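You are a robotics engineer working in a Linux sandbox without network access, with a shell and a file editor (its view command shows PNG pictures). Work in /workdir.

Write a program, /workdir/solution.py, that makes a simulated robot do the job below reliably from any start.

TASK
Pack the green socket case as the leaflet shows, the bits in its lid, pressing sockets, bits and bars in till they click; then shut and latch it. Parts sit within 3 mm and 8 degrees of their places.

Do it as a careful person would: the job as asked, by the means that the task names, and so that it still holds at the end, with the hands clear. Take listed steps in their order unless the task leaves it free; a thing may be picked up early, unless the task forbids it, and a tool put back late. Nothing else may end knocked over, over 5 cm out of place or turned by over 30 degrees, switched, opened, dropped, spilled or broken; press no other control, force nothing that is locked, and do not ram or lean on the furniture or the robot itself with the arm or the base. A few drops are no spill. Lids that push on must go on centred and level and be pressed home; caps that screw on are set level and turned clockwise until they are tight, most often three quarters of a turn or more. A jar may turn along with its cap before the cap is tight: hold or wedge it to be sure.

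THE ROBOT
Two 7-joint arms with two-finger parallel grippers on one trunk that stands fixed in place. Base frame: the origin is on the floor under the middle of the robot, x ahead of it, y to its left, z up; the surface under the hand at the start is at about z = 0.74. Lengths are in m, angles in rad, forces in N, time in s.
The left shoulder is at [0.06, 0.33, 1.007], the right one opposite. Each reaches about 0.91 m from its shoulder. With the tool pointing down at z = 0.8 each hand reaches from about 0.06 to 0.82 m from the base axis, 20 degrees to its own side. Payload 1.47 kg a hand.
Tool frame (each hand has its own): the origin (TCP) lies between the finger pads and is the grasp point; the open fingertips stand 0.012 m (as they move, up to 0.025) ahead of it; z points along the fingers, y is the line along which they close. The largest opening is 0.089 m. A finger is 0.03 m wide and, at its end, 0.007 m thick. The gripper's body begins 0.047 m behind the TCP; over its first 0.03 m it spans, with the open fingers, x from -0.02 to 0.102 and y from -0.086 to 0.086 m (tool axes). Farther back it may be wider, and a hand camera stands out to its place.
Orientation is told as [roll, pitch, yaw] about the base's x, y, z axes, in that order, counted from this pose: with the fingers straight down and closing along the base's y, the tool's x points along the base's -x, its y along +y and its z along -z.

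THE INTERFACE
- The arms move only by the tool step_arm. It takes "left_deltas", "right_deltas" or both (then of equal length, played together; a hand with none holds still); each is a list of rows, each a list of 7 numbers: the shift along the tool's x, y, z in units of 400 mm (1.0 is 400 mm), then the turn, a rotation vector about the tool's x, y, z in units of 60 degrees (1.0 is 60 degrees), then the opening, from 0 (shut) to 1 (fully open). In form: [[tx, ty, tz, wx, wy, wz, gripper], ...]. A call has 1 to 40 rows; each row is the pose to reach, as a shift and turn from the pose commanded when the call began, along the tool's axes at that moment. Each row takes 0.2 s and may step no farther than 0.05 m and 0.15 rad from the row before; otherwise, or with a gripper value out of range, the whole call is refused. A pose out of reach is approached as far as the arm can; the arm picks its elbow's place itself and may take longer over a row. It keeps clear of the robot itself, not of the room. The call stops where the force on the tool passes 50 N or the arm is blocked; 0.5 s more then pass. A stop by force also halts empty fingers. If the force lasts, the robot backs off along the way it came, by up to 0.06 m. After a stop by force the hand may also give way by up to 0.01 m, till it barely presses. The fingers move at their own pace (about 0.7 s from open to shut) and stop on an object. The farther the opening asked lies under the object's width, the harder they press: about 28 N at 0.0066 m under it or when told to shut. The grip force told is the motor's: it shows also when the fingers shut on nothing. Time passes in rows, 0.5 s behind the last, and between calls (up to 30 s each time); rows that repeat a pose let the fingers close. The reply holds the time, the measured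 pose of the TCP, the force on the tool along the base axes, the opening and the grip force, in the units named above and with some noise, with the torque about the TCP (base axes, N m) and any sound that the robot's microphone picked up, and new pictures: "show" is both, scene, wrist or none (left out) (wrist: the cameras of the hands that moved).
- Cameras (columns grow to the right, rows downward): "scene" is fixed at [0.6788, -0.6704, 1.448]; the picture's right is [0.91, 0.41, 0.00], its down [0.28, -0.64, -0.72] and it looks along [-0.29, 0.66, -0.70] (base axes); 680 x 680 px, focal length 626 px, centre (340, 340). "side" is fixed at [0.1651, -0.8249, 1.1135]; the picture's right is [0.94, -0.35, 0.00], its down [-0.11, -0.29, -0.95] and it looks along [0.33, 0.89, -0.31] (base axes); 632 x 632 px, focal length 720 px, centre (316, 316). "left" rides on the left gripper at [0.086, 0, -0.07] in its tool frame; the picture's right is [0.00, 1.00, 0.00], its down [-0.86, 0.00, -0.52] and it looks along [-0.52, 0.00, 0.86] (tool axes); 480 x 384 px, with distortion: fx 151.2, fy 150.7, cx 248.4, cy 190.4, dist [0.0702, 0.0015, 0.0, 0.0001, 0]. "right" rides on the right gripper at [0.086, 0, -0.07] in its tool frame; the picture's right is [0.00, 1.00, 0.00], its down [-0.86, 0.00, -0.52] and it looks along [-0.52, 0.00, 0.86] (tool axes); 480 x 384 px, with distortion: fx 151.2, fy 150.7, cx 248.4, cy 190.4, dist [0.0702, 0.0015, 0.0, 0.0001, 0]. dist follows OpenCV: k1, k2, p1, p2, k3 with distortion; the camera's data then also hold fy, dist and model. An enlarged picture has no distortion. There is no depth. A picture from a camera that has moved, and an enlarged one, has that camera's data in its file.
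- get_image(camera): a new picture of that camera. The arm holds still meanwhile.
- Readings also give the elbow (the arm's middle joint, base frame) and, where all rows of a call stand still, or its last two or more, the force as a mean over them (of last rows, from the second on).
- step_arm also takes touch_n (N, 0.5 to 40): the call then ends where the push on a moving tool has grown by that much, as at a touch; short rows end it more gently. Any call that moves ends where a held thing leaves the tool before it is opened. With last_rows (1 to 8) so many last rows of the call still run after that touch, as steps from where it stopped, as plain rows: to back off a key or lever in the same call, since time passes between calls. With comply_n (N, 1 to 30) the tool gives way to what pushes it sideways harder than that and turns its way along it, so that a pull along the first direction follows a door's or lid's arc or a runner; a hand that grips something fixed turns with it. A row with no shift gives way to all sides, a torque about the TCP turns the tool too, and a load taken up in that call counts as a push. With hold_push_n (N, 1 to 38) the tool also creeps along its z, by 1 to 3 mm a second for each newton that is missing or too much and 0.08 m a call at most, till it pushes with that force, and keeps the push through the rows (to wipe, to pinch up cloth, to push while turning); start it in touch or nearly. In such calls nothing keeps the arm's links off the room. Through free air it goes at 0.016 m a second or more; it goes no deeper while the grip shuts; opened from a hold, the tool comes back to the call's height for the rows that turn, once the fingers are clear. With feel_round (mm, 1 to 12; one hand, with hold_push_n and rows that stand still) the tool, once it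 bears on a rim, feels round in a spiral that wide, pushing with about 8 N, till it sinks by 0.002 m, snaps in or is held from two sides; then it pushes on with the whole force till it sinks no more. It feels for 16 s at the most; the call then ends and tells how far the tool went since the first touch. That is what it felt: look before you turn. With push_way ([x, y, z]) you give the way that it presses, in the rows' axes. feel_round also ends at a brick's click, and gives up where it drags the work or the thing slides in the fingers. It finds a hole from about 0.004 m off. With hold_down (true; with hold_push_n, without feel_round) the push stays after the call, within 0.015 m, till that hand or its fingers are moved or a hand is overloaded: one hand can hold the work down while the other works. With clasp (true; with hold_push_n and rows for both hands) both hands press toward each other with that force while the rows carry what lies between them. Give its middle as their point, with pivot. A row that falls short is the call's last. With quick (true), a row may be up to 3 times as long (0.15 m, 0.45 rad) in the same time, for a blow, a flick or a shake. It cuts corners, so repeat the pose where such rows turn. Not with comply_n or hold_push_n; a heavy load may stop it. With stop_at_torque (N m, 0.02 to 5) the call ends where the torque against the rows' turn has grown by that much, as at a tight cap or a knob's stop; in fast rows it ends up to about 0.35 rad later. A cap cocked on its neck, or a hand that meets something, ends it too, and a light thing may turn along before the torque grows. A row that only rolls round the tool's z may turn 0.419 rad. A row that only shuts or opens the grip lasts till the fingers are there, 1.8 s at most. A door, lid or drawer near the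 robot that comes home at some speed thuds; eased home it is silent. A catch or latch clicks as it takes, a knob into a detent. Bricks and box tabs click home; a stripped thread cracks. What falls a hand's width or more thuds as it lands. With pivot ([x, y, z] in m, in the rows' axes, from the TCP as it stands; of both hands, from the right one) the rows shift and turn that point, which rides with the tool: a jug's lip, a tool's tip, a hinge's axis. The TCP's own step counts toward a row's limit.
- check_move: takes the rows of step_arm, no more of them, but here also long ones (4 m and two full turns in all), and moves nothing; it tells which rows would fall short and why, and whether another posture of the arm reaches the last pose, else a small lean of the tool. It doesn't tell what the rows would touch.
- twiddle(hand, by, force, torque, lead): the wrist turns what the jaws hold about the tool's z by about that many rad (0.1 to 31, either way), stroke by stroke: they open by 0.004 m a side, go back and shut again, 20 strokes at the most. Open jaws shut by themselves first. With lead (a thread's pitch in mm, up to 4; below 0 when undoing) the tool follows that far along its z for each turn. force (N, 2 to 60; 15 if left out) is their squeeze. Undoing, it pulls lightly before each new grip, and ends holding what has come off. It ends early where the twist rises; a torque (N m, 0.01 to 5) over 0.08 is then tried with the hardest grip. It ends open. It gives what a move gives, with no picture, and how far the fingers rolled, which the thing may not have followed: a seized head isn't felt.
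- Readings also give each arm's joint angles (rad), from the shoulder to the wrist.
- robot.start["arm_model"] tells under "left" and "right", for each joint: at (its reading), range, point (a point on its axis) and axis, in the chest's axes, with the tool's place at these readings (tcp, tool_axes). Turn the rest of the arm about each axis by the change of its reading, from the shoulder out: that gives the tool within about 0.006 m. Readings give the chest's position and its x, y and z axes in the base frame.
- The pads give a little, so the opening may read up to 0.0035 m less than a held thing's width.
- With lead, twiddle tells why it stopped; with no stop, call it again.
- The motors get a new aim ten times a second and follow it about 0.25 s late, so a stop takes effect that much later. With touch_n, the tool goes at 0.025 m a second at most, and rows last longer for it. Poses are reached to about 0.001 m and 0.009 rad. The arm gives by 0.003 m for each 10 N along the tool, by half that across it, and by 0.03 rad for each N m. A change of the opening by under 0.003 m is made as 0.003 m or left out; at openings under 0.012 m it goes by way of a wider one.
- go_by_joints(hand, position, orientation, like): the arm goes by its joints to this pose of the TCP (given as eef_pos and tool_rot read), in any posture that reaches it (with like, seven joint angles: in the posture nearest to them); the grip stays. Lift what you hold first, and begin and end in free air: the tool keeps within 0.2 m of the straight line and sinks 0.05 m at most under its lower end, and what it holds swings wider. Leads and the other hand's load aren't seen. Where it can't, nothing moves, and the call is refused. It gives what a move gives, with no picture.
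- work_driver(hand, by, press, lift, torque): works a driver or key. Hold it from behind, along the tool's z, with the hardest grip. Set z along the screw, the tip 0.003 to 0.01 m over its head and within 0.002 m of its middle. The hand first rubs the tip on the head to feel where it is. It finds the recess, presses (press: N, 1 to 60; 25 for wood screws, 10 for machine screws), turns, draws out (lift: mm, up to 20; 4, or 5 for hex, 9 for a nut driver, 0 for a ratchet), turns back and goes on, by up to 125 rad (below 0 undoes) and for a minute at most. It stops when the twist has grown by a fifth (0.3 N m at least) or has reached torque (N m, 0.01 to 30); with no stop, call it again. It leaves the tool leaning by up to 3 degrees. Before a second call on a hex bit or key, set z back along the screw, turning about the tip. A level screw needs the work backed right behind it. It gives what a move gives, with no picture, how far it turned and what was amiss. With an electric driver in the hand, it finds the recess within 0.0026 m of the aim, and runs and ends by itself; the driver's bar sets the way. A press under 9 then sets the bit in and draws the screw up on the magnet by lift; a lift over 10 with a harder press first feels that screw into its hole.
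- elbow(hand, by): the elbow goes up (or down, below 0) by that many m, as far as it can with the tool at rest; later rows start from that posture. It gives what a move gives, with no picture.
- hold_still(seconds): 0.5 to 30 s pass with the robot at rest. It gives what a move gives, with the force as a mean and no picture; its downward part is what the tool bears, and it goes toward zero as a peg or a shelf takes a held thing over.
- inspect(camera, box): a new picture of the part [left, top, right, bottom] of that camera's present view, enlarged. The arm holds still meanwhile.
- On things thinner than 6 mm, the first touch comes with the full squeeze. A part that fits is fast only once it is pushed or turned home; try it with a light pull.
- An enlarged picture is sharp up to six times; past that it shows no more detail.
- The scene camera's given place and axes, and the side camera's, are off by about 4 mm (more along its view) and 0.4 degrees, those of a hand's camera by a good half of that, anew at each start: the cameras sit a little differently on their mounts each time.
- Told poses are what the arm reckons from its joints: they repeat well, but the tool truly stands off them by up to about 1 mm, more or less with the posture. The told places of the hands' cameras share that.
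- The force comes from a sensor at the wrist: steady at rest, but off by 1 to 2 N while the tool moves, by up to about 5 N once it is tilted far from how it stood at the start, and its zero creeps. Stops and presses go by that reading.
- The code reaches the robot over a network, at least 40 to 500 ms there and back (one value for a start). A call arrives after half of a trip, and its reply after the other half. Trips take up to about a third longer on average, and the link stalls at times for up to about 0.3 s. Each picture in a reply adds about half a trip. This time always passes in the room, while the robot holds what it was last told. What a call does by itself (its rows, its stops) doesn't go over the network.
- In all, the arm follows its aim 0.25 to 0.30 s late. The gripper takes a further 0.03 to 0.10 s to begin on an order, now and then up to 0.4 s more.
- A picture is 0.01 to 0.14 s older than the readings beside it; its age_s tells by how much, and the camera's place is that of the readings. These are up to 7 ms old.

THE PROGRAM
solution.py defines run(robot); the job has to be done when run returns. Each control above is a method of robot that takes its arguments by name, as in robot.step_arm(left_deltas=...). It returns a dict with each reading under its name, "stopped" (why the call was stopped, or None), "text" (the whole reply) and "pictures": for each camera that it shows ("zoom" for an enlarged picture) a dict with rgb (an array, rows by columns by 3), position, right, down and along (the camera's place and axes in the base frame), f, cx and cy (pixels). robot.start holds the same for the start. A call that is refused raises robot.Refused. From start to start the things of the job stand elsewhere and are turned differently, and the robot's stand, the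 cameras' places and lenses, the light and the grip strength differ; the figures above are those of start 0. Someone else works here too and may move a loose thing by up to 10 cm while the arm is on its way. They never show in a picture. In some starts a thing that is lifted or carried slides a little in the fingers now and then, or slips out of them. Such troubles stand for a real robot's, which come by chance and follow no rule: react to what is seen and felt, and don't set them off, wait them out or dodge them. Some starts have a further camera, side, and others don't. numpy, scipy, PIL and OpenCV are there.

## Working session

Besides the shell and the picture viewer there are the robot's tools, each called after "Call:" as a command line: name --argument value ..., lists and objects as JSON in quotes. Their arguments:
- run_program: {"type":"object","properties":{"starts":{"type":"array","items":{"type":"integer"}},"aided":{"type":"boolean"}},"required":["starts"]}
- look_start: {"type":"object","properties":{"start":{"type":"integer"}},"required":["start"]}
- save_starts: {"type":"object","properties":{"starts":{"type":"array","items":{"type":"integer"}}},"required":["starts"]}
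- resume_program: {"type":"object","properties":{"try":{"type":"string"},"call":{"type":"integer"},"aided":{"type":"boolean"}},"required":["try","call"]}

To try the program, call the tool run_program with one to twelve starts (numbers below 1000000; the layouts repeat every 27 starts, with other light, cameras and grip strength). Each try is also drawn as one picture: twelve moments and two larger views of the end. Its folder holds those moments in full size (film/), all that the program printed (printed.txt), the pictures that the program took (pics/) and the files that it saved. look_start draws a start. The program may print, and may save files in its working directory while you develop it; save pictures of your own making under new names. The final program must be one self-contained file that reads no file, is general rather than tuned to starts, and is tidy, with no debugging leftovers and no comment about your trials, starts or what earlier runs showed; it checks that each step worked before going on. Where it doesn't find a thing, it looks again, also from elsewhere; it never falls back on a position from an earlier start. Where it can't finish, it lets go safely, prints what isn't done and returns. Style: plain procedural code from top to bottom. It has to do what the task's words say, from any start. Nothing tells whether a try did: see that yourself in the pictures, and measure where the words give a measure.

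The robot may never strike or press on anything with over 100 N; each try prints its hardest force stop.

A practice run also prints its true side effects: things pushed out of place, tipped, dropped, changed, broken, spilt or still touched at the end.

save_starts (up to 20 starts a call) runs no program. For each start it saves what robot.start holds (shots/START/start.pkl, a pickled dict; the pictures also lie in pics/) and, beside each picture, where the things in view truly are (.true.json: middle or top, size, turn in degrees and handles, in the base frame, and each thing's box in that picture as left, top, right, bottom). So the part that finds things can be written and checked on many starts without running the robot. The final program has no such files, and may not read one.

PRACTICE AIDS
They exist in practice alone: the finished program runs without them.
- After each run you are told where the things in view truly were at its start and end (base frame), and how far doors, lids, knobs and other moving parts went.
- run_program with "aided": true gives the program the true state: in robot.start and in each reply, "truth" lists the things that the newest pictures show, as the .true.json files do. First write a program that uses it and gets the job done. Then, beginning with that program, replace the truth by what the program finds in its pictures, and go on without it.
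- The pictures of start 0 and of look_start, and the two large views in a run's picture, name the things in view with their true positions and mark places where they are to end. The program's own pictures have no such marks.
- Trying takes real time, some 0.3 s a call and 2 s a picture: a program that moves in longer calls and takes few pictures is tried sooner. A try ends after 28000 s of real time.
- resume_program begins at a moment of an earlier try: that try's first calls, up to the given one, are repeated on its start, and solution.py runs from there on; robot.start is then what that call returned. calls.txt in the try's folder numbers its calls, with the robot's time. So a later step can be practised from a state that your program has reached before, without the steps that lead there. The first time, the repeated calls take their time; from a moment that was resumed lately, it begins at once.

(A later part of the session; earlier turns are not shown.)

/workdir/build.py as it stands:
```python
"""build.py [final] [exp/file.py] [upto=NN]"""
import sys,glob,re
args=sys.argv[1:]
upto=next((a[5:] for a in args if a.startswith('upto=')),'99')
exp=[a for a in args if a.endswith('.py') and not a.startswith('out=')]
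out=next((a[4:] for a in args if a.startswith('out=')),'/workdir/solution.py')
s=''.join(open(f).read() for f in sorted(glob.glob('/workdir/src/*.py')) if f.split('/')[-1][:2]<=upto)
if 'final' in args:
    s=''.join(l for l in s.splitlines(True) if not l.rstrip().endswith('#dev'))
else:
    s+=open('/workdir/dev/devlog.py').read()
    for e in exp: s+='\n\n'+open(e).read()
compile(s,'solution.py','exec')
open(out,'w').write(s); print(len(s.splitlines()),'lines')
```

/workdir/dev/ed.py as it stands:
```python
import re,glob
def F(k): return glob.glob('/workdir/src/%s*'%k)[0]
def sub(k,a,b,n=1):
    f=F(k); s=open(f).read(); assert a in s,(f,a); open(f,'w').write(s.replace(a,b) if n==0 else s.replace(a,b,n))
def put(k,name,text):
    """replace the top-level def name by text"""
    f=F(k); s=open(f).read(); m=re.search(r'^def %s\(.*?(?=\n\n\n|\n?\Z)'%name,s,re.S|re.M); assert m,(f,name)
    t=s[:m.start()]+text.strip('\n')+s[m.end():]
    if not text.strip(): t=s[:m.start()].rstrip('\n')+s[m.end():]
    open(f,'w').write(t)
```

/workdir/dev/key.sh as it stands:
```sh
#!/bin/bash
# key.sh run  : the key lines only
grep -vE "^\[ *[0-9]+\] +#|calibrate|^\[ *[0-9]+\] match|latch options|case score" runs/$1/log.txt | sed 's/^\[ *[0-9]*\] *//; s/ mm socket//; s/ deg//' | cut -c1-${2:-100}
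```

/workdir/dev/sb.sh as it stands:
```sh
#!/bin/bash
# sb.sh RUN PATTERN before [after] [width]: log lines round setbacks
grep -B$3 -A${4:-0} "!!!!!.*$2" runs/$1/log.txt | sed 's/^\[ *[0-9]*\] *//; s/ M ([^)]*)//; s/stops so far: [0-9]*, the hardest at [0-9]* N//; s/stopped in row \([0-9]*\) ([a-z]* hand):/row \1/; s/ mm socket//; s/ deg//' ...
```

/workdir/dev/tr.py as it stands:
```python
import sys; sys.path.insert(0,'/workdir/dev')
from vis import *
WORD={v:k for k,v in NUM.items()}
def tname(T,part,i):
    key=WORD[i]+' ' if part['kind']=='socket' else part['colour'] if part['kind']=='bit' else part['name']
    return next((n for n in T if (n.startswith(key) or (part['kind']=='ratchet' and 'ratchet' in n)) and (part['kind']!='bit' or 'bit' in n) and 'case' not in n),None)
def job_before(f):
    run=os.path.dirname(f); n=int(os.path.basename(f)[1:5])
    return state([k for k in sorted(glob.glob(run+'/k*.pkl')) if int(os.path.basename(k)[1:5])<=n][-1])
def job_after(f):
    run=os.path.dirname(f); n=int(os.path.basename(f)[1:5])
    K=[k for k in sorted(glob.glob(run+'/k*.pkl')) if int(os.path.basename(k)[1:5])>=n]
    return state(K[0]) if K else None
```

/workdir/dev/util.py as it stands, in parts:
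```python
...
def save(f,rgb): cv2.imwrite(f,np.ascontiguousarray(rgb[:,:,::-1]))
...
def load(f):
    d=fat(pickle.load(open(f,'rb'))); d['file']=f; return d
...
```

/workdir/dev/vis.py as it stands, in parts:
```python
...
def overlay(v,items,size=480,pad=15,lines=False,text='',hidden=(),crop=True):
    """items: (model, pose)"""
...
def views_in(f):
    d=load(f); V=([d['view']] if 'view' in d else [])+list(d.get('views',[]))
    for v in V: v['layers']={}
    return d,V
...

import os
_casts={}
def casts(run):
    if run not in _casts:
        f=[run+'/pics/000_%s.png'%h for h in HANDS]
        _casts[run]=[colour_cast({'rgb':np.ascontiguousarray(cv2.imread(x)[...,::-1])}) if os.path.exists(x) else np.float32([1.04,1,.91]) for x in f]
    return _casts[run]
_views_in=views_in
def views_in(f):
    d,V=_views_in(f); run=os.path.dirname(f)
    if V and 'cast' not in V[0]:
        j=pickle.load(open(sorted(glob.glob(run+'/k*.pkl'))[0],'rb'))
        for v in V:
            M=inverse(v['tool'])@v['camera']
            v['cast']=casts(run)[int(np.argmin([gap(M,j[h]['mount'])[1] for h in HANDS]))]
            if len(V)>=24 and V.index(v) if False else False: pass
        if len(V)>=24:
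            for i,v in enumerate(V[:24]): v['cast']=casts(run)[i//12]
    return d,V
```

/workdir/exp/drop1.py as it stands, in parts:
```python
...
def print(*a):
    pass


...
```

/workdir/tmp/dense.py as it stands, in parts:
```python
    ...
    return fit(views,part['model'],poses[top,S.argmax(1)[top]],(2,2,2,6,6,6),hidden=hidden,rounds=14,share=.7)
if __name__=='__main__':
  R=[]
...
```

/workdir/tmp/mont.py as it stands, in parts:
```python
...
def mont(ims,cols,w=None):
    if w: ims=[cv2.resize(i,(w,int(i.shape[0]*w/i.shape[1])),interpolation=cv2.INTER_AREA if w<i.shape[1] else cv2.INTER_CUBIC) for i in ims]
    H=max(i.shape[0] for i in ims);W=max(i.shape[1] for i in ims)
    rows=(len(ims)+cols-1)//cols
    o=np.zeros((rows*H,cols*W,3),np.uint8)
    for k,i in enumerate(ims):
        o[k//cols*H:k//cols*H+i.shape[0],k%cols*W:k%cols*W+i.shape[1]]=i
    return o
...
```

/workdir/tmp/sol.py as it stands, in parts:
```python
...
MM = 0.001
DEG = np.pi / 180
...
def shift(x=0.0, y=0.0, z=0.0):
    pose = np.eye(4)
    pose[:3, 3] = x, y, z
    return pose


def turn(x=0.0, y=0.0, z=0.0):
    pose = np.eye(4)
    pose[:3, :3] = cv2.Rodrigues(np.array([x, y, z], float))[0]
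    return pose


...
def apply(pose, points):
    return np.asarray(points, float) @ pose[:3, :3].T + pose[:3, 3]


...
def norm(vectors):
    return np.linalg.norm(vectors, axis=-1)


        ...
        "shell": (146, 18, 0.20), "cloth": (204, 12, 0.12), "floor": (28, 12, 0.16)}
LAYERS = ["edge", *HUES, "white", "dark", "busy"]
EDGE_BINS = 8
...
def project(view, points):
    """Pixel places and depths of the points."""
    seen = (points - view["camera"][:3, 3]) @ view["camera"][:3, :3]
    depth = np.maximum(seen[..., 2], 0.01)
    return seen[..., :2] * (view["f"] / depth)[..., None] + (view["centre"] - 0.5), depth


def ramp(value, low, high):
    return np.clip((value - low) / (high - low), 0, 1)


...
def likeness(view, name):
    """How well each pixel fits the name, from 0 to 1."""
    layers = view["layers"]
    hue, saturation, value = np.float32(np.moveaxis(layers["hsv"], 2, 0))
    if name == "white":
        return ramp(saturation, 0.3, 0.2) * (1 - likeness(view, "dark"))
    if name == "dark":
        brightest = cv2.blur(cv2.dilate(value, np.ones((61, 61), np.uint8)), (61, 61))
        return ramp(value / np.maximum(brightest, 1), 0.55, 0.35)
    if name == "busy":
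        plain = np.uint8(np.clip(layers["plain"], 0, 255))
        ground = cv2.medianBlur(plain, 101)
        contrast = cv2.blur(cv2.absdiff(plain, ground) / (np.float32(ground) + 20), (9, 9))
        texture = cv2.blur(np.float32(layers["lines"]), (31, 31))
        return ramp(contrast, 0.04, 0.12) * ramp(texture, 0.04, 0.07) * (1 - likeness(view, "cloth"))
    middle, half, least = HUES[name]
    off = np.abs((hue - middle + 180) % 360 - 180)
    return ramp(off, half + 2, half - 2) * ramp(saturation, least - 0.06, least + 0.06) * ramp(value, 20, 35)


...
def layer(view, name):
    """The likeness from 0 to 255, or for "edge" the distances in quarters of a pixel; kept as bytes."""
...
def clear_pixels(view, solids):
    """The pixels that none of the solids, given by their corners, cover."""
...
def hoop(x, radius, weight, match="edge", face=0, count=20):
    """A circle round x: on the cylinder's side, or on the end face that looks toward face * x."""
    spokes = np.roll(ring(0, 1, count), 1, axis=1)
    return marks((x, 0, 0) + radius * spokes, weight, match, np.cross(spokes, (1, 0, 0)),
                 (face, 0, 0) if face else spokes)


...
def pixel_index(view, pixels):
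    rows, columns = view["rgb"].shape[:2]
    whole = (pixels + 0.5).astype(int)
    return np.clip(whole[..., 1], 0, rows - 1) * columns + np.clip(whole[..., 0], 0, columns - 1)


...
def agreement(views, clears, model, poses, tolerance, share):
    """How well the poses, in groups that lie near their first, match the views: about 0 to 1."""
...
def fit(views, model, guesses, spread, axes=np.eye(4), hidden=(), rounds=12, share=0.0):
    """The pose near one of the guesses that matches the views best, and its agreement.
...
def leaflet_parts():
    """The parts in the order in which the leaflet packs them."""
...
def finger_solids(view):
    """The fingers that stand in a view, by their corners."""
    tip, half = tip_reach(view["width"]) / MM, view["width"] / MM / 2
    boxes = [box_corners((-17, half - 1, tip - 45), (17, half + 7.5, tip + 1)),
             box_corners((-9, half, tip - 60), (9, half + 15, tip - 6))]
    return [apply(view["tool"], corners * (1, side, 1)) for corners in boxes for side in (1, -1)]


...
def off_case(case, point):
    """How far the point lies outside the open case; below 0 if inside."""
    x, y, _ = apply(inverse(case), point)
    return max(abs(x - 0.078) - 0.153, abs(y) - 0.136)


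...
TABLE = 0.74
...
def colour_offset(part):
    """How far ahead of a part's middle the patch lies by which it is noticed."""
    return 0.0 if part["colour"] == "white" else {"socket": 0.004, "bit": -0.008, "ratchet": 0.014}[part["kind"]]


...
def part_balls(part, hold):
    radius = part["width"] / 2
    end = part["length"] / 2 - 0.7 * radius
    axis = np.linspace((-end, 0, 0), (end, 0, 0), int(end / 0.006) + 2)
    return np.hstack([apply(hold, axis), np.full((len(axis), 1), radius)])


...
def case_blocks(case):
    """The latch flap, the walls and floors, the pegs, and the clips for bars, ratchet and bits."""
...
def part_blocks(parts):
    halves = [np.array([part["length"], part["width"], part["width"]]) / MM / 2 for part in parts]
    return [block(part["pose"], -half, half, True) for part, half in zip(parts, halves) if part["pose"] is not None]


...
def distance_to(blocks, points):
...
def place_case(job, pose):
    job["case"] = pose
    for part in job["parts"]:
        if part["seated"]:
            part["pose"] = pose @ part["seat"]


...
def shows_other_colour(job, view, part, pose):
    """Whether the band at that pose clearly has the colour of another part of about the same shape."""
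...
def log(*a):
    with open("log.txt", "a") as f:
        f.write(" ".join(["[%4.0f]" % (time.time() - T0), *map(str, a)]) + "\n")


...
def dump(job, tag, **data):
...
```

```bash
cd /workdir && for s in 217 218 220; do echo == $s; dev/sb.sh 030_start$s "no bare" 5 3 125 | grep -v "put down\|!!!"; done; echo == 223; dev/sb.sh 030_start223 "slipped" 3 0 135 | grep -v '!!!'
```

```text
== 217
#165 t234 l n4 (567.6 336.6 834.6) (155 -0 0) err (-0.4 0.6 -0.4) F (0.1 0.1 -0.1) w 17.6/0.0 g28  
held 11 (1.0 -0.2 0.4) 0.7 0.66
#167 t236 l n3 (567.0 336.2 799.6) (155 -0 0) err (-0.1 0.1 0.2) F (0.1 0.0 -0.3) w 17.6/0.0 g28  
#168 t237 l n15 (567.0 336.2 799.2) (155 -0 0) err (-0.1 0.1 41.8) F (0.1 -0.3 0.2) w 17.6/0.0 g28 {'touch_n': 3} row 3 TOUCH
#169 t238 l n3 (567.2 336.4 834.5) (155 -0 0) err (0.2 0.2 -0.5) F (0.0 -0.1 -0.4) w 17.6/0.0 g28  
#170 t240 l n3 (567.0 256.0 834.8) (155 -0 1) err (-0.1 -0.1 -0.2) F (0.1 -0.1 -0.3) w 17.6/0.0 g28  
held 11 (-0.1 0.0 0.1) 0.1 0.69
== 218
#382 t485 l n17 (496.0 301.2 834.5) (-114 0 55) err (0.6 0.7 -0.5) F (1.5 1.9 0.0) w 21.6/0.0 g28  
held 15 (0.3 0.1 0.0) 1.3 0.64
#384 t486 l n3 (494.9 300.1 798.3) (-114 -1 55) err (-0.4 0.2 -0.2) F (1.4 1.8 -0.1) w 21.6/0.0 g28  
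#385 t489 l n15 (495.3 299.8 774.8) (-114 -1 54) err (-0.0 -0.1 18.3) F (1.3 1.8 -0.1) w 21.6/0.0 g28 {'touch_n': 3} row 11 T
#386 t491 l n5 (494.8 299.8 834.8) (-114 -2 54) err (-0.5 0.0 -0.2) F (1.4 1.9 -0.3) w 21.6/0.0 g28  
#387 t493 l n8 (546.5 334.2 835.1) (-174 -1 54) err (0.3 0.7 0.1) F (-0.3 0.8 0.6) w 21.6/0.0 g28  
held 15 (0.1 -0.0 0.1) 0.3 0.61
== 220
#727 t924 l n17 (480.9 171.8 834.5) (-108 0 55) err (-0.4 -0.0 -0.5) F (0.4 -1.5 -1.0) w 23.6/0.0 g28  
held 17 (0.6 -0.2 0.0) 1.1 0.63
#729 t926 l n3 (481.6 172.1 797.6) (-108 0 54) err (0.2 0.2 -0.2) F (0.6 -1.5 -0.9) w 23.6/0.0 g28  
#730 t928 l n15 (481.6 171.7 786.8) (-108 0 54) err (0.2 -0.2 31.0) F (0.5 -1.7 0.1) w 23.6/0.0 g28 {'touch_n': 3} row 6 TOUC
#731 t929 l n4 (481.0 171.6 835.0) (-108 0 54) err (-0.6 -0.1 0.0) F (0.7 -1.4 -1.2) w 23.6/0.0 g28  
#732 t930 l n2 (432.7 172.1 835.2) (-108 0 54) err (-0.7 0.2 0.2) F (0.6 -1.5 -0.8) w 23.6/0.0 g28  
held 17 (-0.1 0.1 0.1) 0.2 0.67
== 223
#254 t325 l n1 (583.8 87.1 770.7) (175 0 -0) err (0.3 -0.1 0.5) F (-0.4 0.3 0.3) w 20.0/0.0 g28  
#255 t327 l n5 (583.5 87.4 835.0) (175 0 -0) err (0.0 0.2 0.0) F (0.0 0.1 -0.4) w 20.0/0.0 g28  
#256 t328 l n3 (502.9 111.9 834.8) (177 0 0) err (-1.1 -0.1 -0.2) F (-0.5 0.3 0.5) w 0.0/0.0 g23  row 3 the held thing left the tool; t
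--
#321 t422 l n6 (537.3 109.0 784.7) (90 -0 0) err (-0.0 -0.3 -0.3) F (-0.3 0.4 0.3) w 31.9/32.5 g0 {'touch_n': 5} 
#322 t423 l n1 (537.3 109.0 784.8) (90 -0 0) err (-0.0 -0.3 -0.2) F (-0.3 0.2 0.8) w 20.0/0.0 g28  
#323 t425 l n4 (537.0 109.0 834.8) (90 -0 0) err (-0.3 -0.3 -0.2) F (-0.3 0.1 0.4) w 0.0/0.0 g23  row 4 the held thing left the tool; t
--
#492 t645 l n1 (707.3 7.4 771.1) (114 -0 55) err (0.2 -0.4 -0.1) F (1.4 0.6 0.5) w 23.5/0.0 g28  
#493 t647 l n5 (707.0 7.6 835.5) (114 -0 55) err (-0.1 -0.2 0.5) F (1.5 0.3 -0.1) w 23.5/0.0 g27  
#494 t650 l n16 (610.0 64.7 835.4) (114 -0 -4) err (50.3 -29.7 0.4) F (-0.1 -0.6 0.6) w 0.0/0.0 g23  row 11 the held thing left the too
--
#545 t722 l n11 (595.9 60.0 772.0) (85 0 0) err (0.1 0.2 0.3) F (-0.2 0.2 0.6) w 42.0/42.0 g0 {'touch_n': 5} 
#546 t723 l n1 (596.0 60.0 771.6) (85 0 0) err (0.2 0.2 -0.1) F (0.0 0.0 0.6) w 29.9/0.0 g28  
#547 t724 l n5 (596.5 59.6 832.9) (85 0 0) err (0.7 -0.2 -2.1) F (-0.3 0.1 0.5) w 0.0/0.0 g22  row 5 the held thing left the tool; the 
--
#598 t798 l n11 (604.8 61.6 771.9) (84 -0 -0) err (-0.1 -0.7 0.2) F (0.1 0.1 0.5) w 42.5/42.0 g0 {'touch_n': 5} 
#599 t799 l n1 (604.8 61.7 772.0) (84 -0 -0) err (-0.1 -0.6 0.3) F (0.4 0.2 0.4) w 29.9/0.0 g28  
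#600 t801 l n5 (604.9 61.8 827.3) (84 -0 -0) err (0.0 -0.5 -7.7) F (0.1 0.5 1.2) w 0.0/0.0 g23  row 5 the held thing left the tool; the
--
#1230 t1535 r n11 (390.6 -391.9 768.5) (-55 0 -0) err (0.4 -0.3 -0.1) F (0.6 0.3 0.2) w 28.8/29.3 g0 {'touch_n': 5} 
#1231 t1536 r n1 (390.4 -391.9 768.5) (-56 0 -0) err (0.2 -0.3 -0.1) F (0.4 0.2 0.6) w 17.6/0.0 g27  
#1232 t1537 r n5 (390.4 -391.5 822.5) (-56 0 -0) err (0.2 0.1 -12.5) F (0.5 0.5 0.6) w 0.0/0.0 g22   | row 5 the held thing left the to
```

```bash
cd /workdir && cat > tmp/touch.py <<'E'
import glob,re,collections,numpy as np
R=collections.defaultdict(list); N=collections.Counter()
V=lambda p,s:np.array([float(x) for x in re.search(p+r' \(([^)]*)\)',s).group(1).split()])
for f in glob.glob('runs/030*/log.txt')+glob.glob('runs/027*/log.txt'):
    prev={}; L=open(f).read().split('\n')
    for i,l in enumerate(L):
        m=re.search(r'#\d+ t\d+ (.) n',l)
        if not m: continue
        h=m.group(1); t=re.search(r"touch_n': ([\d.]+)",l)
        if t: N[t.group(1)]+=1
        if 'TOUCH' in l:
            d=V(r'n\d+',l)-V('err',l)-V(r'n\d+',prev[h]); d/=np.linalg.norm(d)
            kind='put' if 'put down' in L[i+1] else 'contact' if 'contact' in L[i+1] else 'top' if 'top at' in L[i+1] else 'other'
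            R[t.group(1),kind].append((round(-(V('F',l)-V('F',prev[h]))@d,1),round(np.linalg.norm(V('err',l))),f[14:17],i))
        prev[h]=l
print(N)
for k,v in sorted(R.items()):
    a=np.array([x[0] for x in v]); print(k,len(a),np.percentile(a,[0,2,10,50,90,100]).round(1),[(float(x[0]),*x[1:]) for x in sorted(v)[:6]])
E
timeout 100 python3 tmp/touch.py
```

```text
Counter({'5': 694, '3': 582, '4': 358, '25': 17, '12': 16, '2.5': 16, '15': 16})
('2.5', 'other') 16 [0.3 0.3 0.3 0.5 0.9 1.1] [(0.3, 5, '160', 1046), (0.3, 6, '218', 1072), (0.3, 7, '164', 1060), (0.4, 5, '161', 1100), (0.4, 7, '217', 1067), (0.5, 5, '169', 971)]
('3', 'contact') 349 [-2.9 -1.8 -0.9  0.4  0.9  2.4] [(-2.9, 7, '160', 234), (-2.4, 8, '169', 244), (-2.3, 8, '223', 238), (-2.0, 8, '219', 336), (-2.0, 8, '222', 235), (-1.9, 8, '219', 83)]
('3', 'put') 201 [-0.2  0.   0.3  0.7  1.1  1.7] [(-0.2, 4, '171', 156), (-0.1, 4, '167', 966), (-0.1, 12, '218', 157), (0.0, 2, '171', 41), (-0.0, 11, '219', 251), (0.0, 12, '217', 153)]
('4', 'other') 11 [0.  0.  0.  0.2 0.7 0.7] [(-0.0, 13, '158', 473), (0.0, 14, '167', 702), (0.1, 12, '224', 75), (0.1, 13, '217', 251), (0.2, 15, '169', 490), (0.2, 15, '182', 529)]
('4', 'top') 347 [-0.3 -0.1  0.2  0.6  1.   2.7] [(-0.3, 5, '179', 1057), (-0.2, 8, '158', 83), (-0.2, 10, '219', 183), (-0.1, 5, '159', 1257), (-0.1, 5, '225', 1037), (-0.1, 6, '182', 674)]
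('5', 'other') 2 [-5.1 -5.  -4.5 -2.2  0.   0.6] [(-5.1, 10, '160', 1053), (0.6, 3, '224', 154)]
```

```bash
cd /workdir && cat > dev/ws.py <<'E'
"""ws.py GLOB size [skip names]: montage of failed sightings"""
import sys; sys.path.insert(0,'/workdir/dev')
from vis import *
import re
size=int(sys.argv[2]); M={p['name']:p['model'] for p in leaflet_parts()}; ims=[]
for run in sorted(glob.glob('/workdir/runs/'+sys.argv[1])):
    L=[l for l in open(run+'/log.txt') if re.search(r'\] (sight|!!!!!)',l)]
    S=[(l,L[i+1] if i+1<len(L) else '') for i,l in enumerate(L) if '] sight' in l]
    for f,(l,n) in zip(sorted(glob.glob(run+'/d*sight.pkl')),S):
        if 'not where' in n and 'case' not in n and not any(x.split(':')[0] in run and x.split(':')[1] in l for x in sys.argv[3:]):
            d,V=views_in(f)
            ims.append(overlay(V[0],[(M[d['name']],d['pose'])],size,text='%s %s %s %.2f'%(run[-3:],f[-14:-10],d['name'][:6],d['score']),crop=False))
print(len(ims)); save('/workdir/tmp/s1.png',mont(ims[:20],1300//size,size))
E
timeout 200 python3 dev/ws.py '030*' 320 "220:14 mm"
```

```text
11
```

View /workdir/tmp/s1.png

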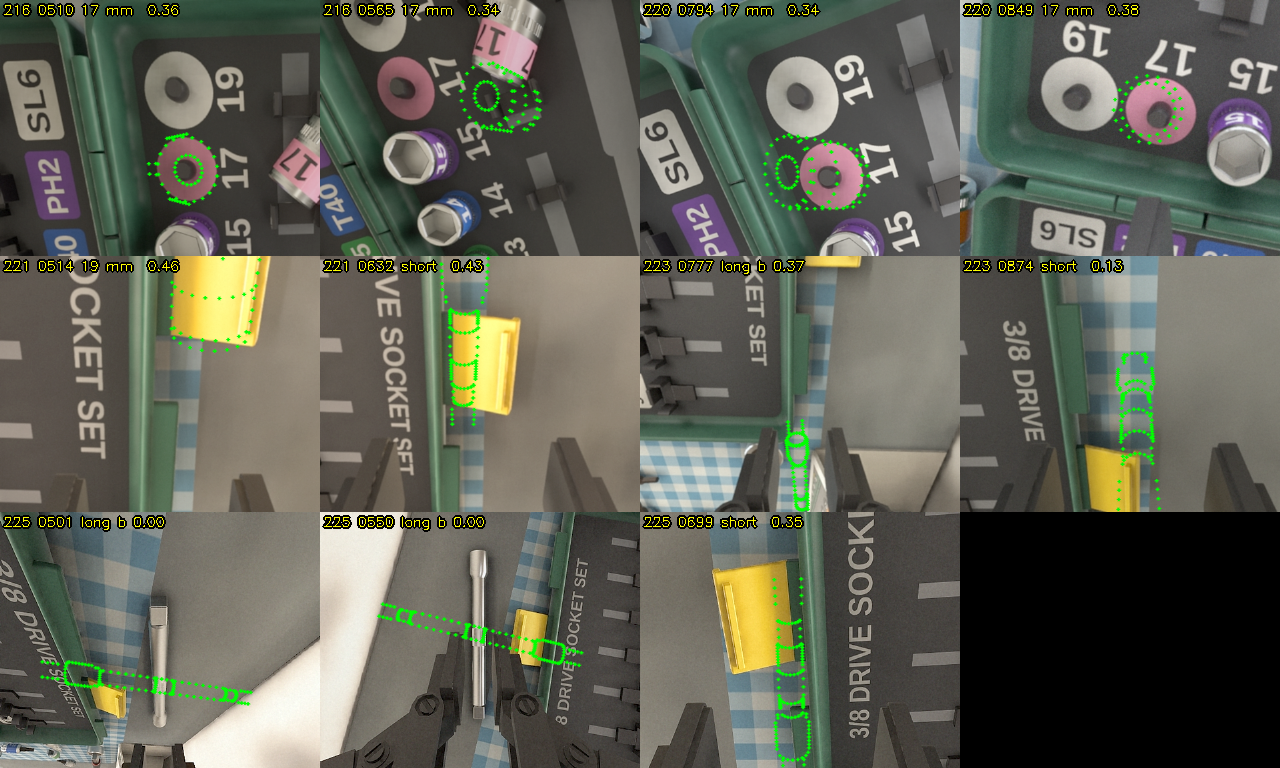

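```bash
cd /workdir && for s in 221 223 225; do echo == $s; grep -E "\] (match.*(bar|19 mm)|survey|!!!!!)" runs/030_start$s/log.txt | sed 's/^\[ *[0-9]*\] *//; s/ mm socket//g' | cut -c1-200 | head -22; done; dev/key.sh 030_start220 100 | grep -B8 -A16 "17 is not where" | sed -n 1,14p
```

```text
== 221
match 19 (0 0 72 0 0 0 0) long bar (59 0 0 45 0 0 70) short bar (46 62 53 0 0 49 73) white bit (47 48 48 0 59 57 68)
survey (383.1 -5.2 740.0) []
!!!!! it has slipped out of the fingers
match 19 (65 0 72 45 0 0 0) long bar (0 60 55 0 0 47 53) short bar (0 48 69 0 51 0 65) white bit (0 0 56 61 0 0 0)
survey (383.2 -4.4 740.0) []
!!!!! the 19 is not where it was
match 19 (0 0 51 0 71) long bar (58 55 0 50 0) short bar (0 58 0 56 46) white bit (0 49 59 48 49)
survey (383.4 -4.9 740.0) []
!!!!! the short bar is not where it was
match short bar (0 62 49) white bit (57 0 55)
survey (379.8 -5.1 740.0) []
!!!!! it has slipped out of the fingers
survey (379.5 -4.9 740.0) []
== 223
match 19 (0 0 0 60 0 0) long bar (0 0 65 0 75 0) short bar (48 63 0 56 71 0) white bit (0 59 46 72 69 0)
match 19 (0 48 0 0 0)
survey (440.5 -97.5 740.0) []
!!!!! it has slipped out of the fingers
match 19 (0 0 0 46 0 76 0 63 0) long bar (0 66 0 0 62 0 46 74 0) short bar (0 0 64 0 47 0 0 51 0) white bit (0 50 56 71 0 52 51 64 0)
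survey (439.5 -101.6 740.0) []
!!!!! it has slipped out of the fingers
match 19 (72 0 0 50 0 0 47 0) long bar (0 0 0 0 0 0 0 72) short bar (0 0 56 60 0 0 0 53) white bit (46 46 58 69 0 0 53 48)
survey (439.7 -101.4 740.0) []
!!!!! it has slipped out of the fingers
match 19 (72 46 0 63 0 47 0) long bar (0 48 0 0 0 48 0) short bar (0 0 65 53 0 49 0) white bit (51 48 54 74 0 54 0)
survey (439.9 -101.7 740.0) []
!!!!! it has slipped out of the fingers
match 19 (73 46 0 48 0 49 63 0) long bar (0 0 0 0 58 59 47 0) short bar (0 54 64 0 45 48 0 0) white bit (51 0 52 71 0 51 62 0)
survey (439.7 -101.8 740.0) []
!!!!! it has slipped out of the fingers
match 19 (71 0 0 53 0 0 46 0) long bar (0 0 0 0 0 0 47 60) short bar (0 0 55 58 0 0 50 51) white bit (47 48 58 69 0 0 55 47)
survey (439.5 -102.1 740.0) []
!!!!! the long bar is not where it was
match long bar (0 0 71 0 57) short bar (67 51 49 0 68) white bit (55 72 0 0 0)
survey (424.3 -102.6 740.0) []
!!!!! the short bar is not where it was
== 225
match 19 (52 0 62 56 58 0) long bar (80 0 0 0 80 0) short bar (72 57 0 0 65 0) white bit (65 0 0 70 61 57)
survey (503.1 26.6 740.0) []
!!!!! the left hand was stopped: the arm fell short
!!!!! the long bar is not where it was
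match long bar (67 0 67 0 47 50) short bar (59 53 57 58 58 49) white bit (61 68 58 46 0 0)
survey (461.3 23.3 740.0) []
!!!!! the long bar is not where it was
match long bar (58 0 58 0 0 56 0) short bar (55 0 56 0 60 51 0) white bit (58 70 55 0 0 0 0)
survey (460.8 24.2 740.0) []
!!!!! it has slipped out of the fingers
match short bar (0 51 56 0 58) white bit (70 0 0 0 54)
survey (461.1 23.5 740.0) []
!!!!! the short bar is not where it was
match short bar (60 66 54 0 51 50) white bit (69 47 0 0 0 0)
survey (461.4 23.6 740.0) []
held 17 (-0.1 0.1 0.1) 0.2 0.67
put down at (20.1)
held 17 (0.1 -0.2 -0.1) 0.4 0.66
put down at (0.1)
survey (493.4 -16.5 740.0) ['14']
--- move 17 right (0 -35) cost 9.3 (568.0 -336.0 752.0)
case (-0.1 1.4 -0.5) -0.0 0.78
sight 17 (6.1 5.5 5.3) 30.8 0.34
!!!!! the 17 is not where it was
survey (493.4 -16.7 740.0) []
--- move 17 left (-0 -35) cost 9.3 (520.0 -304.0 752.0)
case (0.6 1.2 -0.7) -0.1 0.74
sight 17 (0.7 3.0 -8.8) 156.2 0.38
!!!!! the 17 is not where it was
```

```bash
cd /workdir && cat > tmp/set2.py <<'E'
import sys; sys.path.insert(0,'/workdir/dev')
from tr import *
P=leaflet_parts(); I={p['name']:i for i,p in enumerate(P)}; out=[]
for run in ['189','190','193','202','195']:
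  seen={}
  for f in sorted(glob.glob(f'/workdir/runs/029_start{run}/d*sight.pkl')):
    if run=='195' and int(f[-14:-10])>660: break
    d,V=views_in(f); i=I[d['name']]; n=tname(d['truth'],P[i],i)
    if n is None or len(V)<2 or off_case(d['case'],d['guess'][:3,3])>0.02: continue
    c=np.array(d['truth'][n]['centre']); px=np.array([project(v,c[None])[0][0] for v in V])
    m=min(px.min(),(np.array(V[0]['rgb'].shape[1::-1])-px).min())
    kind='in' if m>40 and norm((c-d['guess'][:3,3])[:2])<.035 else 'out' if m<-40 else 'edge'
    key=(i,kind,tuple(np.round(c/.01)) if kind=='in' else tuple(np.round(d['guess'][:2,3]/.03)))
    seen[key]=seen.get(key,0)+1
    if seen[key]<=1 and kind!='edge': out.append((f,i,c,kind))
pickle.dump(out,open('/workdir/tmp/set2.pkl','wb')); print(len(out),sum(o[3]=='in' for o in out),V[0]['rgb'].shape)
E
timeout 500 python3 tmp/set2.py
cat > tmp/aloft.py <<'E'
import sys; sys.path.insert(0,'/workdir/dev')
from tr import *
import time
def attitudes(part):
    step = 20 if part['length']<.06 else 10 if part['length']<.1 else 5
    steepest = 90 if part['length']<.1 else 15
    return np.array([turn(z=yaw)@turn(y=slope) for slope in np.linspace(-steepest,steepest,round(2*steepest/step)+1|1)*DEG for yaw in np.linspace(0,2*np.pi,max(1,round(360*np.cos(slope)/step)),endpoint=False)])
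def fit_aloft(job,views,part,point,radius,tol=1.5*MM):
    hidden=[s for v in views for s in finger_solids(v)]; clears=[clear_pixels(v,hidden) for v in views]
    steps=np.arange(-radius,radius+1e-6,.004)
    points=np.array(list(itertools.product(point[0]+steps,point[1]+steps,TABLE+np.arange(.013,.046,.006))))
    solid=case_blocks(job['case'])[3:9]+part_blocks([p for p in job['parts'] if p['seated']])
    share=0
    for v in views:
        pixels,depth=project(v,points); size=int(1.3*part['width']*v['f']/depth.mean())
        share=share+cv2.blur(layer(v,part['colour']),(size,size)).ravel()[pixel_index(v,pixels)]/255/len(views)
    points=points[(share>.05)&(distance_to(solid,points)>.003)]
    if not len(points): return shift(*point),0,0
    A=attitudes(part)@shift(-colour_offset(part))
    poses=np.repeat(A[:,None],len(points)+1,1); poses[...,:3,3]+=np.vstack([points.mean(0),points])
    S=np.vstack([agreement(views,clears,part['model'][::3],group[None],tol,.7) for group in poses])
    top=np.argsort(-S.max(1))[:40]
    return *fit(views,part['model'],poses[top,S.argmax(1)[top]],(2,2,3,7,7,7),hidden=hidden,rounds=14,share=.7),len(points)
if __name__=='__main__':
  R=[]
  for f,i,c,kind in pickle.load(open('/workdir/tmp/set2.pkl','rb'))[int(sys.argv[1])::2]:
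    d,V=views_in(f); j=job_before(f); place_case(j,d['case']); p=j['parts'][i]; t0=time.time()
    if p['kind']=='ratchet': continue
    q,s,n=fit_aloft(j,V,p,d['guess'][:3,3],.036)
    R.append((f,i,c,kind,q,s,n,time.time()-t0,d['score'],norm(d['pose'][:3,3]-c)))
  pickle.dump(R,open('/workdir/tmp/res%s.pkl'%sys.argv[1],'wb'))
E
cat > tmp/aloft_res.py <<'E'
import sys; sys.path.insert(0,'/workdir/dev')
from tr import *
R=sorted(sum([pickle.load(open('/workdir/tmp/res%d.pkl'%k,'rb')) for k in (0,1)],[]),key=lambda r:r[0]); P=leaflet_parts()
print('time',np.percentile([r[7] for r in R],[50,90,100]))
good=[r for r in R if r[3]=='in' and norm(r[4][:3,3]-r[2])<.006]
print('good',len(good),'of',sum(r[3]=='in' for r in R),'old good',sum(r[3]=='in' and r[9]<.006 for r in R),np.int32(np.sort([r[5] for r in good])*100))
print('out',np.int32(np.sort([r[5] for r in R if r[3]=='out'])*100))
bad=[r for r in R if (r[3]=='in' and (norm(r[4][:3,3]-r[2])>=.006 or r[5]<.58)) or (r[3]=='out' and r[5]>.54)]; ims=[]
for r in bad[:20]:
    d,V=views_in(r[0]); ims.append(overlay(V[0],[(P[r[1]]['model'],r[4])],260,text='%s %s %s %.2f %d'%(r[0][-19:-10],P[r[1]]['name'][:4],r[3],r[5],norm(r[4][:3,3]-r[2])*1000),crop=False))
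print(len(bad)); save('/workdir/tmp/s1.png',mont(ims,5,260))
E
(timeout 560 python3 tmp/aloft.py 0 & sleep 2; timeout 560 python3 tmp/aloft.py 1; wait) && timeout 100 python3 tmp/aloft_res.py
```

```text
110 76 (384, 480, 3)
time [0.66 1.   1.67]
good 60 of 71 old good 63 [ 0 47 49 50 51 53 54 54 54 55 55 55 56 56 56 57 57 57 57 58 58 58 58 59 59 60 61 62 64 65 65 66 66 66 66 67 67 67 67 67 68 69 69 70 70 71 71 71 73 73 75 75 75 76 76 77 77 78 79 82]
out [ 0  0  0  0  0  0  0  0 33 36 36 38 38 40 40 40 40 40 41 42 43 43 43 44 44 46 47 50 52 52 56 57 58 59]
34
```

View /workdir/tmp/s1.png

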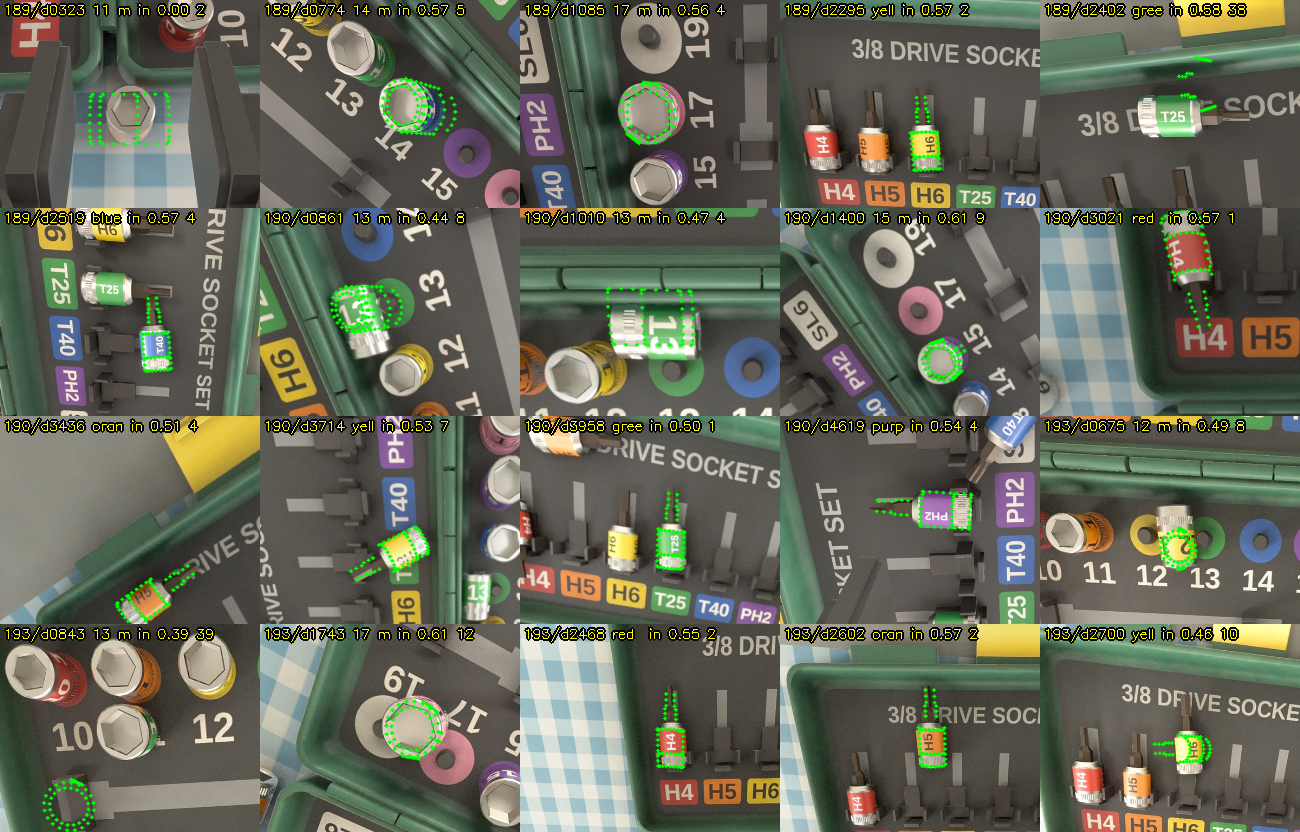

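```bash
cd /workdir && cat > tmp/e2.py <<'E'
import sys; sys.path.insert(0,'/workdir/dev')
from ed import *
sub('30','"white", "dark", "busy"]','"white", "dark", "chrome", "busy"]')
sub('30','''    if name == "busy":
''','''    if name == "chrome":
        return ramp(saturation, 0.3, 0.2) * ramp(value / (np.percentile(value, 25) + 5), 1.5, 2.0)
    if name == "busy":
''')
E
python3 tmp/e2.py; python3 - <<'E'
s=open('/workdir/tmp/aloft.py').read()
a=s.index('def fit_aloft'); b=s.index("if __name__")
s=s[:a]+'''import os
W=float(os.environ.get('W',5)); TOL=float(os.environ.get('TOL',1.5)); KEEP=int(os.environ.get('KEEP',60))
def model_in_case(part):
    model,radius=part['model'],part['width']/MM/2
    bare={'socket':[-12,-9,-6,12.7],'bit':[-23,-20.5,-18]}[part['kind']]
    keep=(model[:,10]!=LAYERS.index('dark'))
    if part['kind']=='bit': keep&=model[:,0]<.014
    return np.vstack([model[keep],*[hoop(x,radius,W/len(bare),'chrome',count=12) for x in bare],
       hoop(-part['length']/MM/2,radius-2,W/4,'chrome',-1,12),hoop(15 if part['kind']=='socket' else 1,radius-1.5,W/4,'chrome',1,12)])
def fit_aloft(job,views,part,point,radius):
    hidden=[s for v in views for s in finger_solids(v)]; clears=[clear_pixels(v,hidden) for v in views]
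    model=model_in_case(part)
    steps=np.arange(-radius,radius+1e-6,.003)
    points=np.array(list(itertools.product(point[0]+steps,point[1]+steps,TABLE+np.arange(.013,.046,.005))))
    solid=case_blocks(job['case'])[3:9]+part_blocks([p for p in job['parts'] if p['seated']])
    share=1
    for v in views:
        pixels,depth=project(v,points); size=int(part['width']*v['f']/depth.mean())
        share=np.minimum(share,cv2.blur(np.maximum(layer(v,part['colour']),layer(v,'chrome')),(size,size)).ravel()[pixel_index(v,pixels)]/255)
    points=points[(share>.15)&(distance_to(solid,points)>.005)]
    if not len(points): return shift(*point),0,0
    A=attitudes(part)@shift(-colour_offset(part))
    poses=np.repeat(A[:,None],len(points)+1,1); poses[...,:3,3]+=np.vstack([points.mean(0),points])
    S=np.vstack([agreement(views,clears,model[::2],group[None],TOL*MM,.7) for group in poses])
    top=np.argsort(-S.max(1))[:KEEP]
    fits=[fit(views,model,g,(1.5,1.5,2.5,5,5,5),hidden=hidden,rounds=14,share=.7) for g in poses[top,S.argmax(1)[top]].reshape(-1,4,4,4).swapaxes(0,1)]
    return *max(fits,key=lambda f:f[1]),len(points)
'''+s[b:]
open('/workdir/tmp/aloft.py','w').write(s)
E
cat > tmp/al.sh <<'E'
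cd /workdir; (timeout 560 python3 tmp/aloft.py 0 & sleep 2; timeout 560 python3 tmp/aloft.py 1; wait) && timeout 100 python3 tmp/aloft_res.py
E
sed -i 's/r\[5\]<.58/r[5]<.6/; s/r\[5\]>.54/r[5]>.52/' tmp/aloft_res.py; bash tmp/al.sh
```

```text
time [2.15 3.69 5.02]
good 67 of 71 old good 63 [53 54 57 58 58 58 59 59 60 60 60 61 61 62 62 62 62 62 62 62 62 62 62 63 63 63 63 65 65 65 65 66 66 66 66 66 67 67 67 67 67 67 68 68 69 70 70 70 70 70 70 71 71 71 72 72 72 72 73 75 75 75 77 77 78 80
 82]
out [32 36 36 37 38 42 46 46 46 47 47 50 50 51 51 52 52 53 53 53 54 55 56 57 57 57 57 58 60 63 63 63 67 71]
31
```

View /workdir/tmp/s1.png

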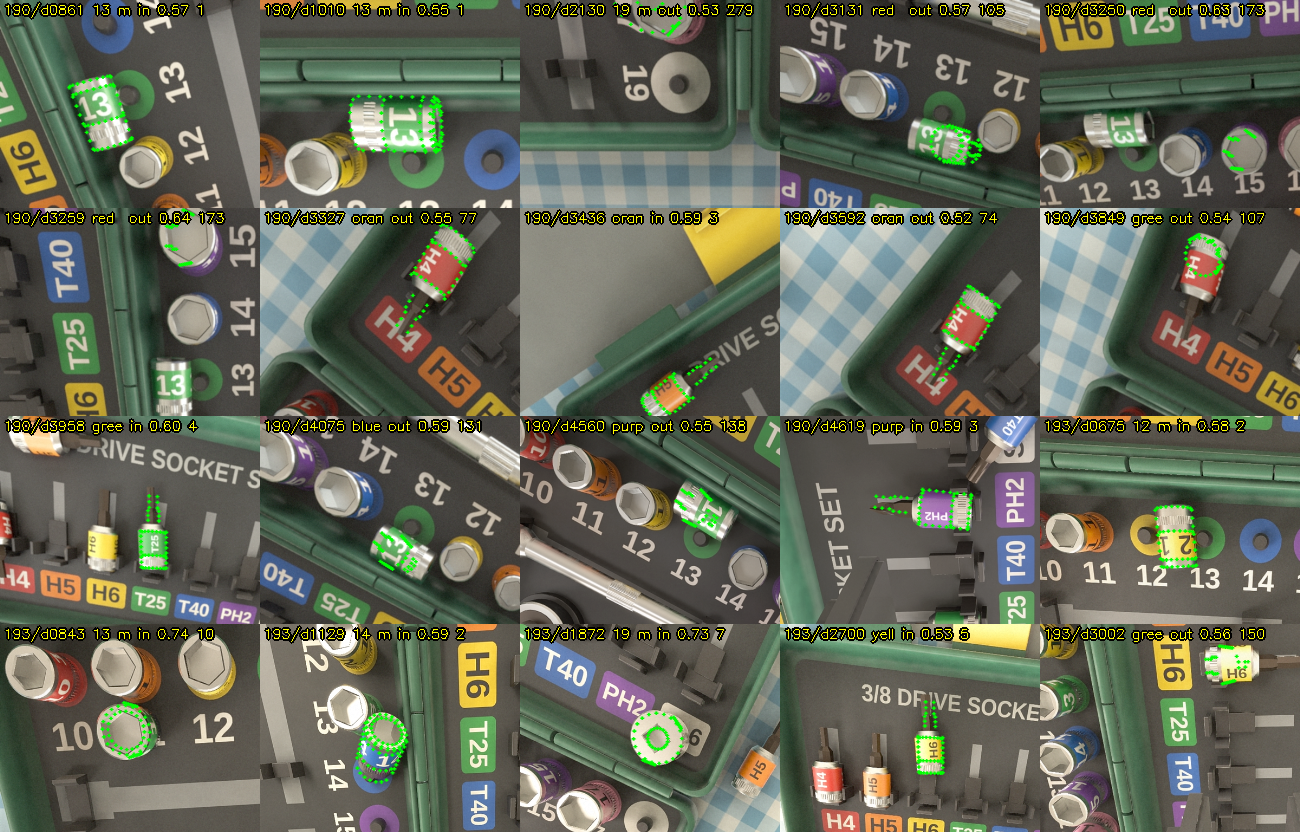

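```bash
cd /workdir && python3 - <<'E'
s=open('/workdir/tmp/aloft.py').read()
s=s.replace("    return *max(fits,key=lambda f:f[1]),len(points)","""    fits=[f for f in fits if distance_to(solid,part_balls(part,f[0])[:,:3]).min()>.001 and distance_to(solid,apply(f[0],(colour_offset(part),0,0)))>min(part['width']/2,.01)-.004 and not any(shows_other_colour(job,v,part,f[0]) for v in views)]
    return *max(fits,key=lambda f:f[1],default=(shift(*point),0)),len(points)""")
s=s.replace("    A=attitudes(part)@shift(-colour_offset(part))\n","    A=attitudes(part)@shift(-colour_offset(part))\n    if part['kind']!='socket': A=A[A[:,2,0]>-.8]\n")
open('/workdir/tmp/aloft.py','w').write(s)
E
sed -i 's/r\[5\]<.6/r[5]<.5/; s/r\[5\]>.52/r[5]>.48/' tmp/aloft_res.py; bash tmp/al.sh
```

```text
time [1.94 3.33 4.44]
good 69 of 71 old good 63 [45 53 54 57 58 58 58 59 59 60 60 61 61 62 62 62 62 62 62 62 62 62 62 63 63 63 63 63 64 64 65 65 65 65 66 66 66 66 66 67 67 67 67 67 67 68 69 70 70 70 70 70 70 71 71 71 72 72 72 72 73 75 75 75 77 77
 78 80 82]
out [ 0  0  0  0  0  0  0  0  0  0  0  0  0  0  0 32 35 35 37 37 40 41 42 45 46 48 51 51 51 51 53 56 64 64]
12
```

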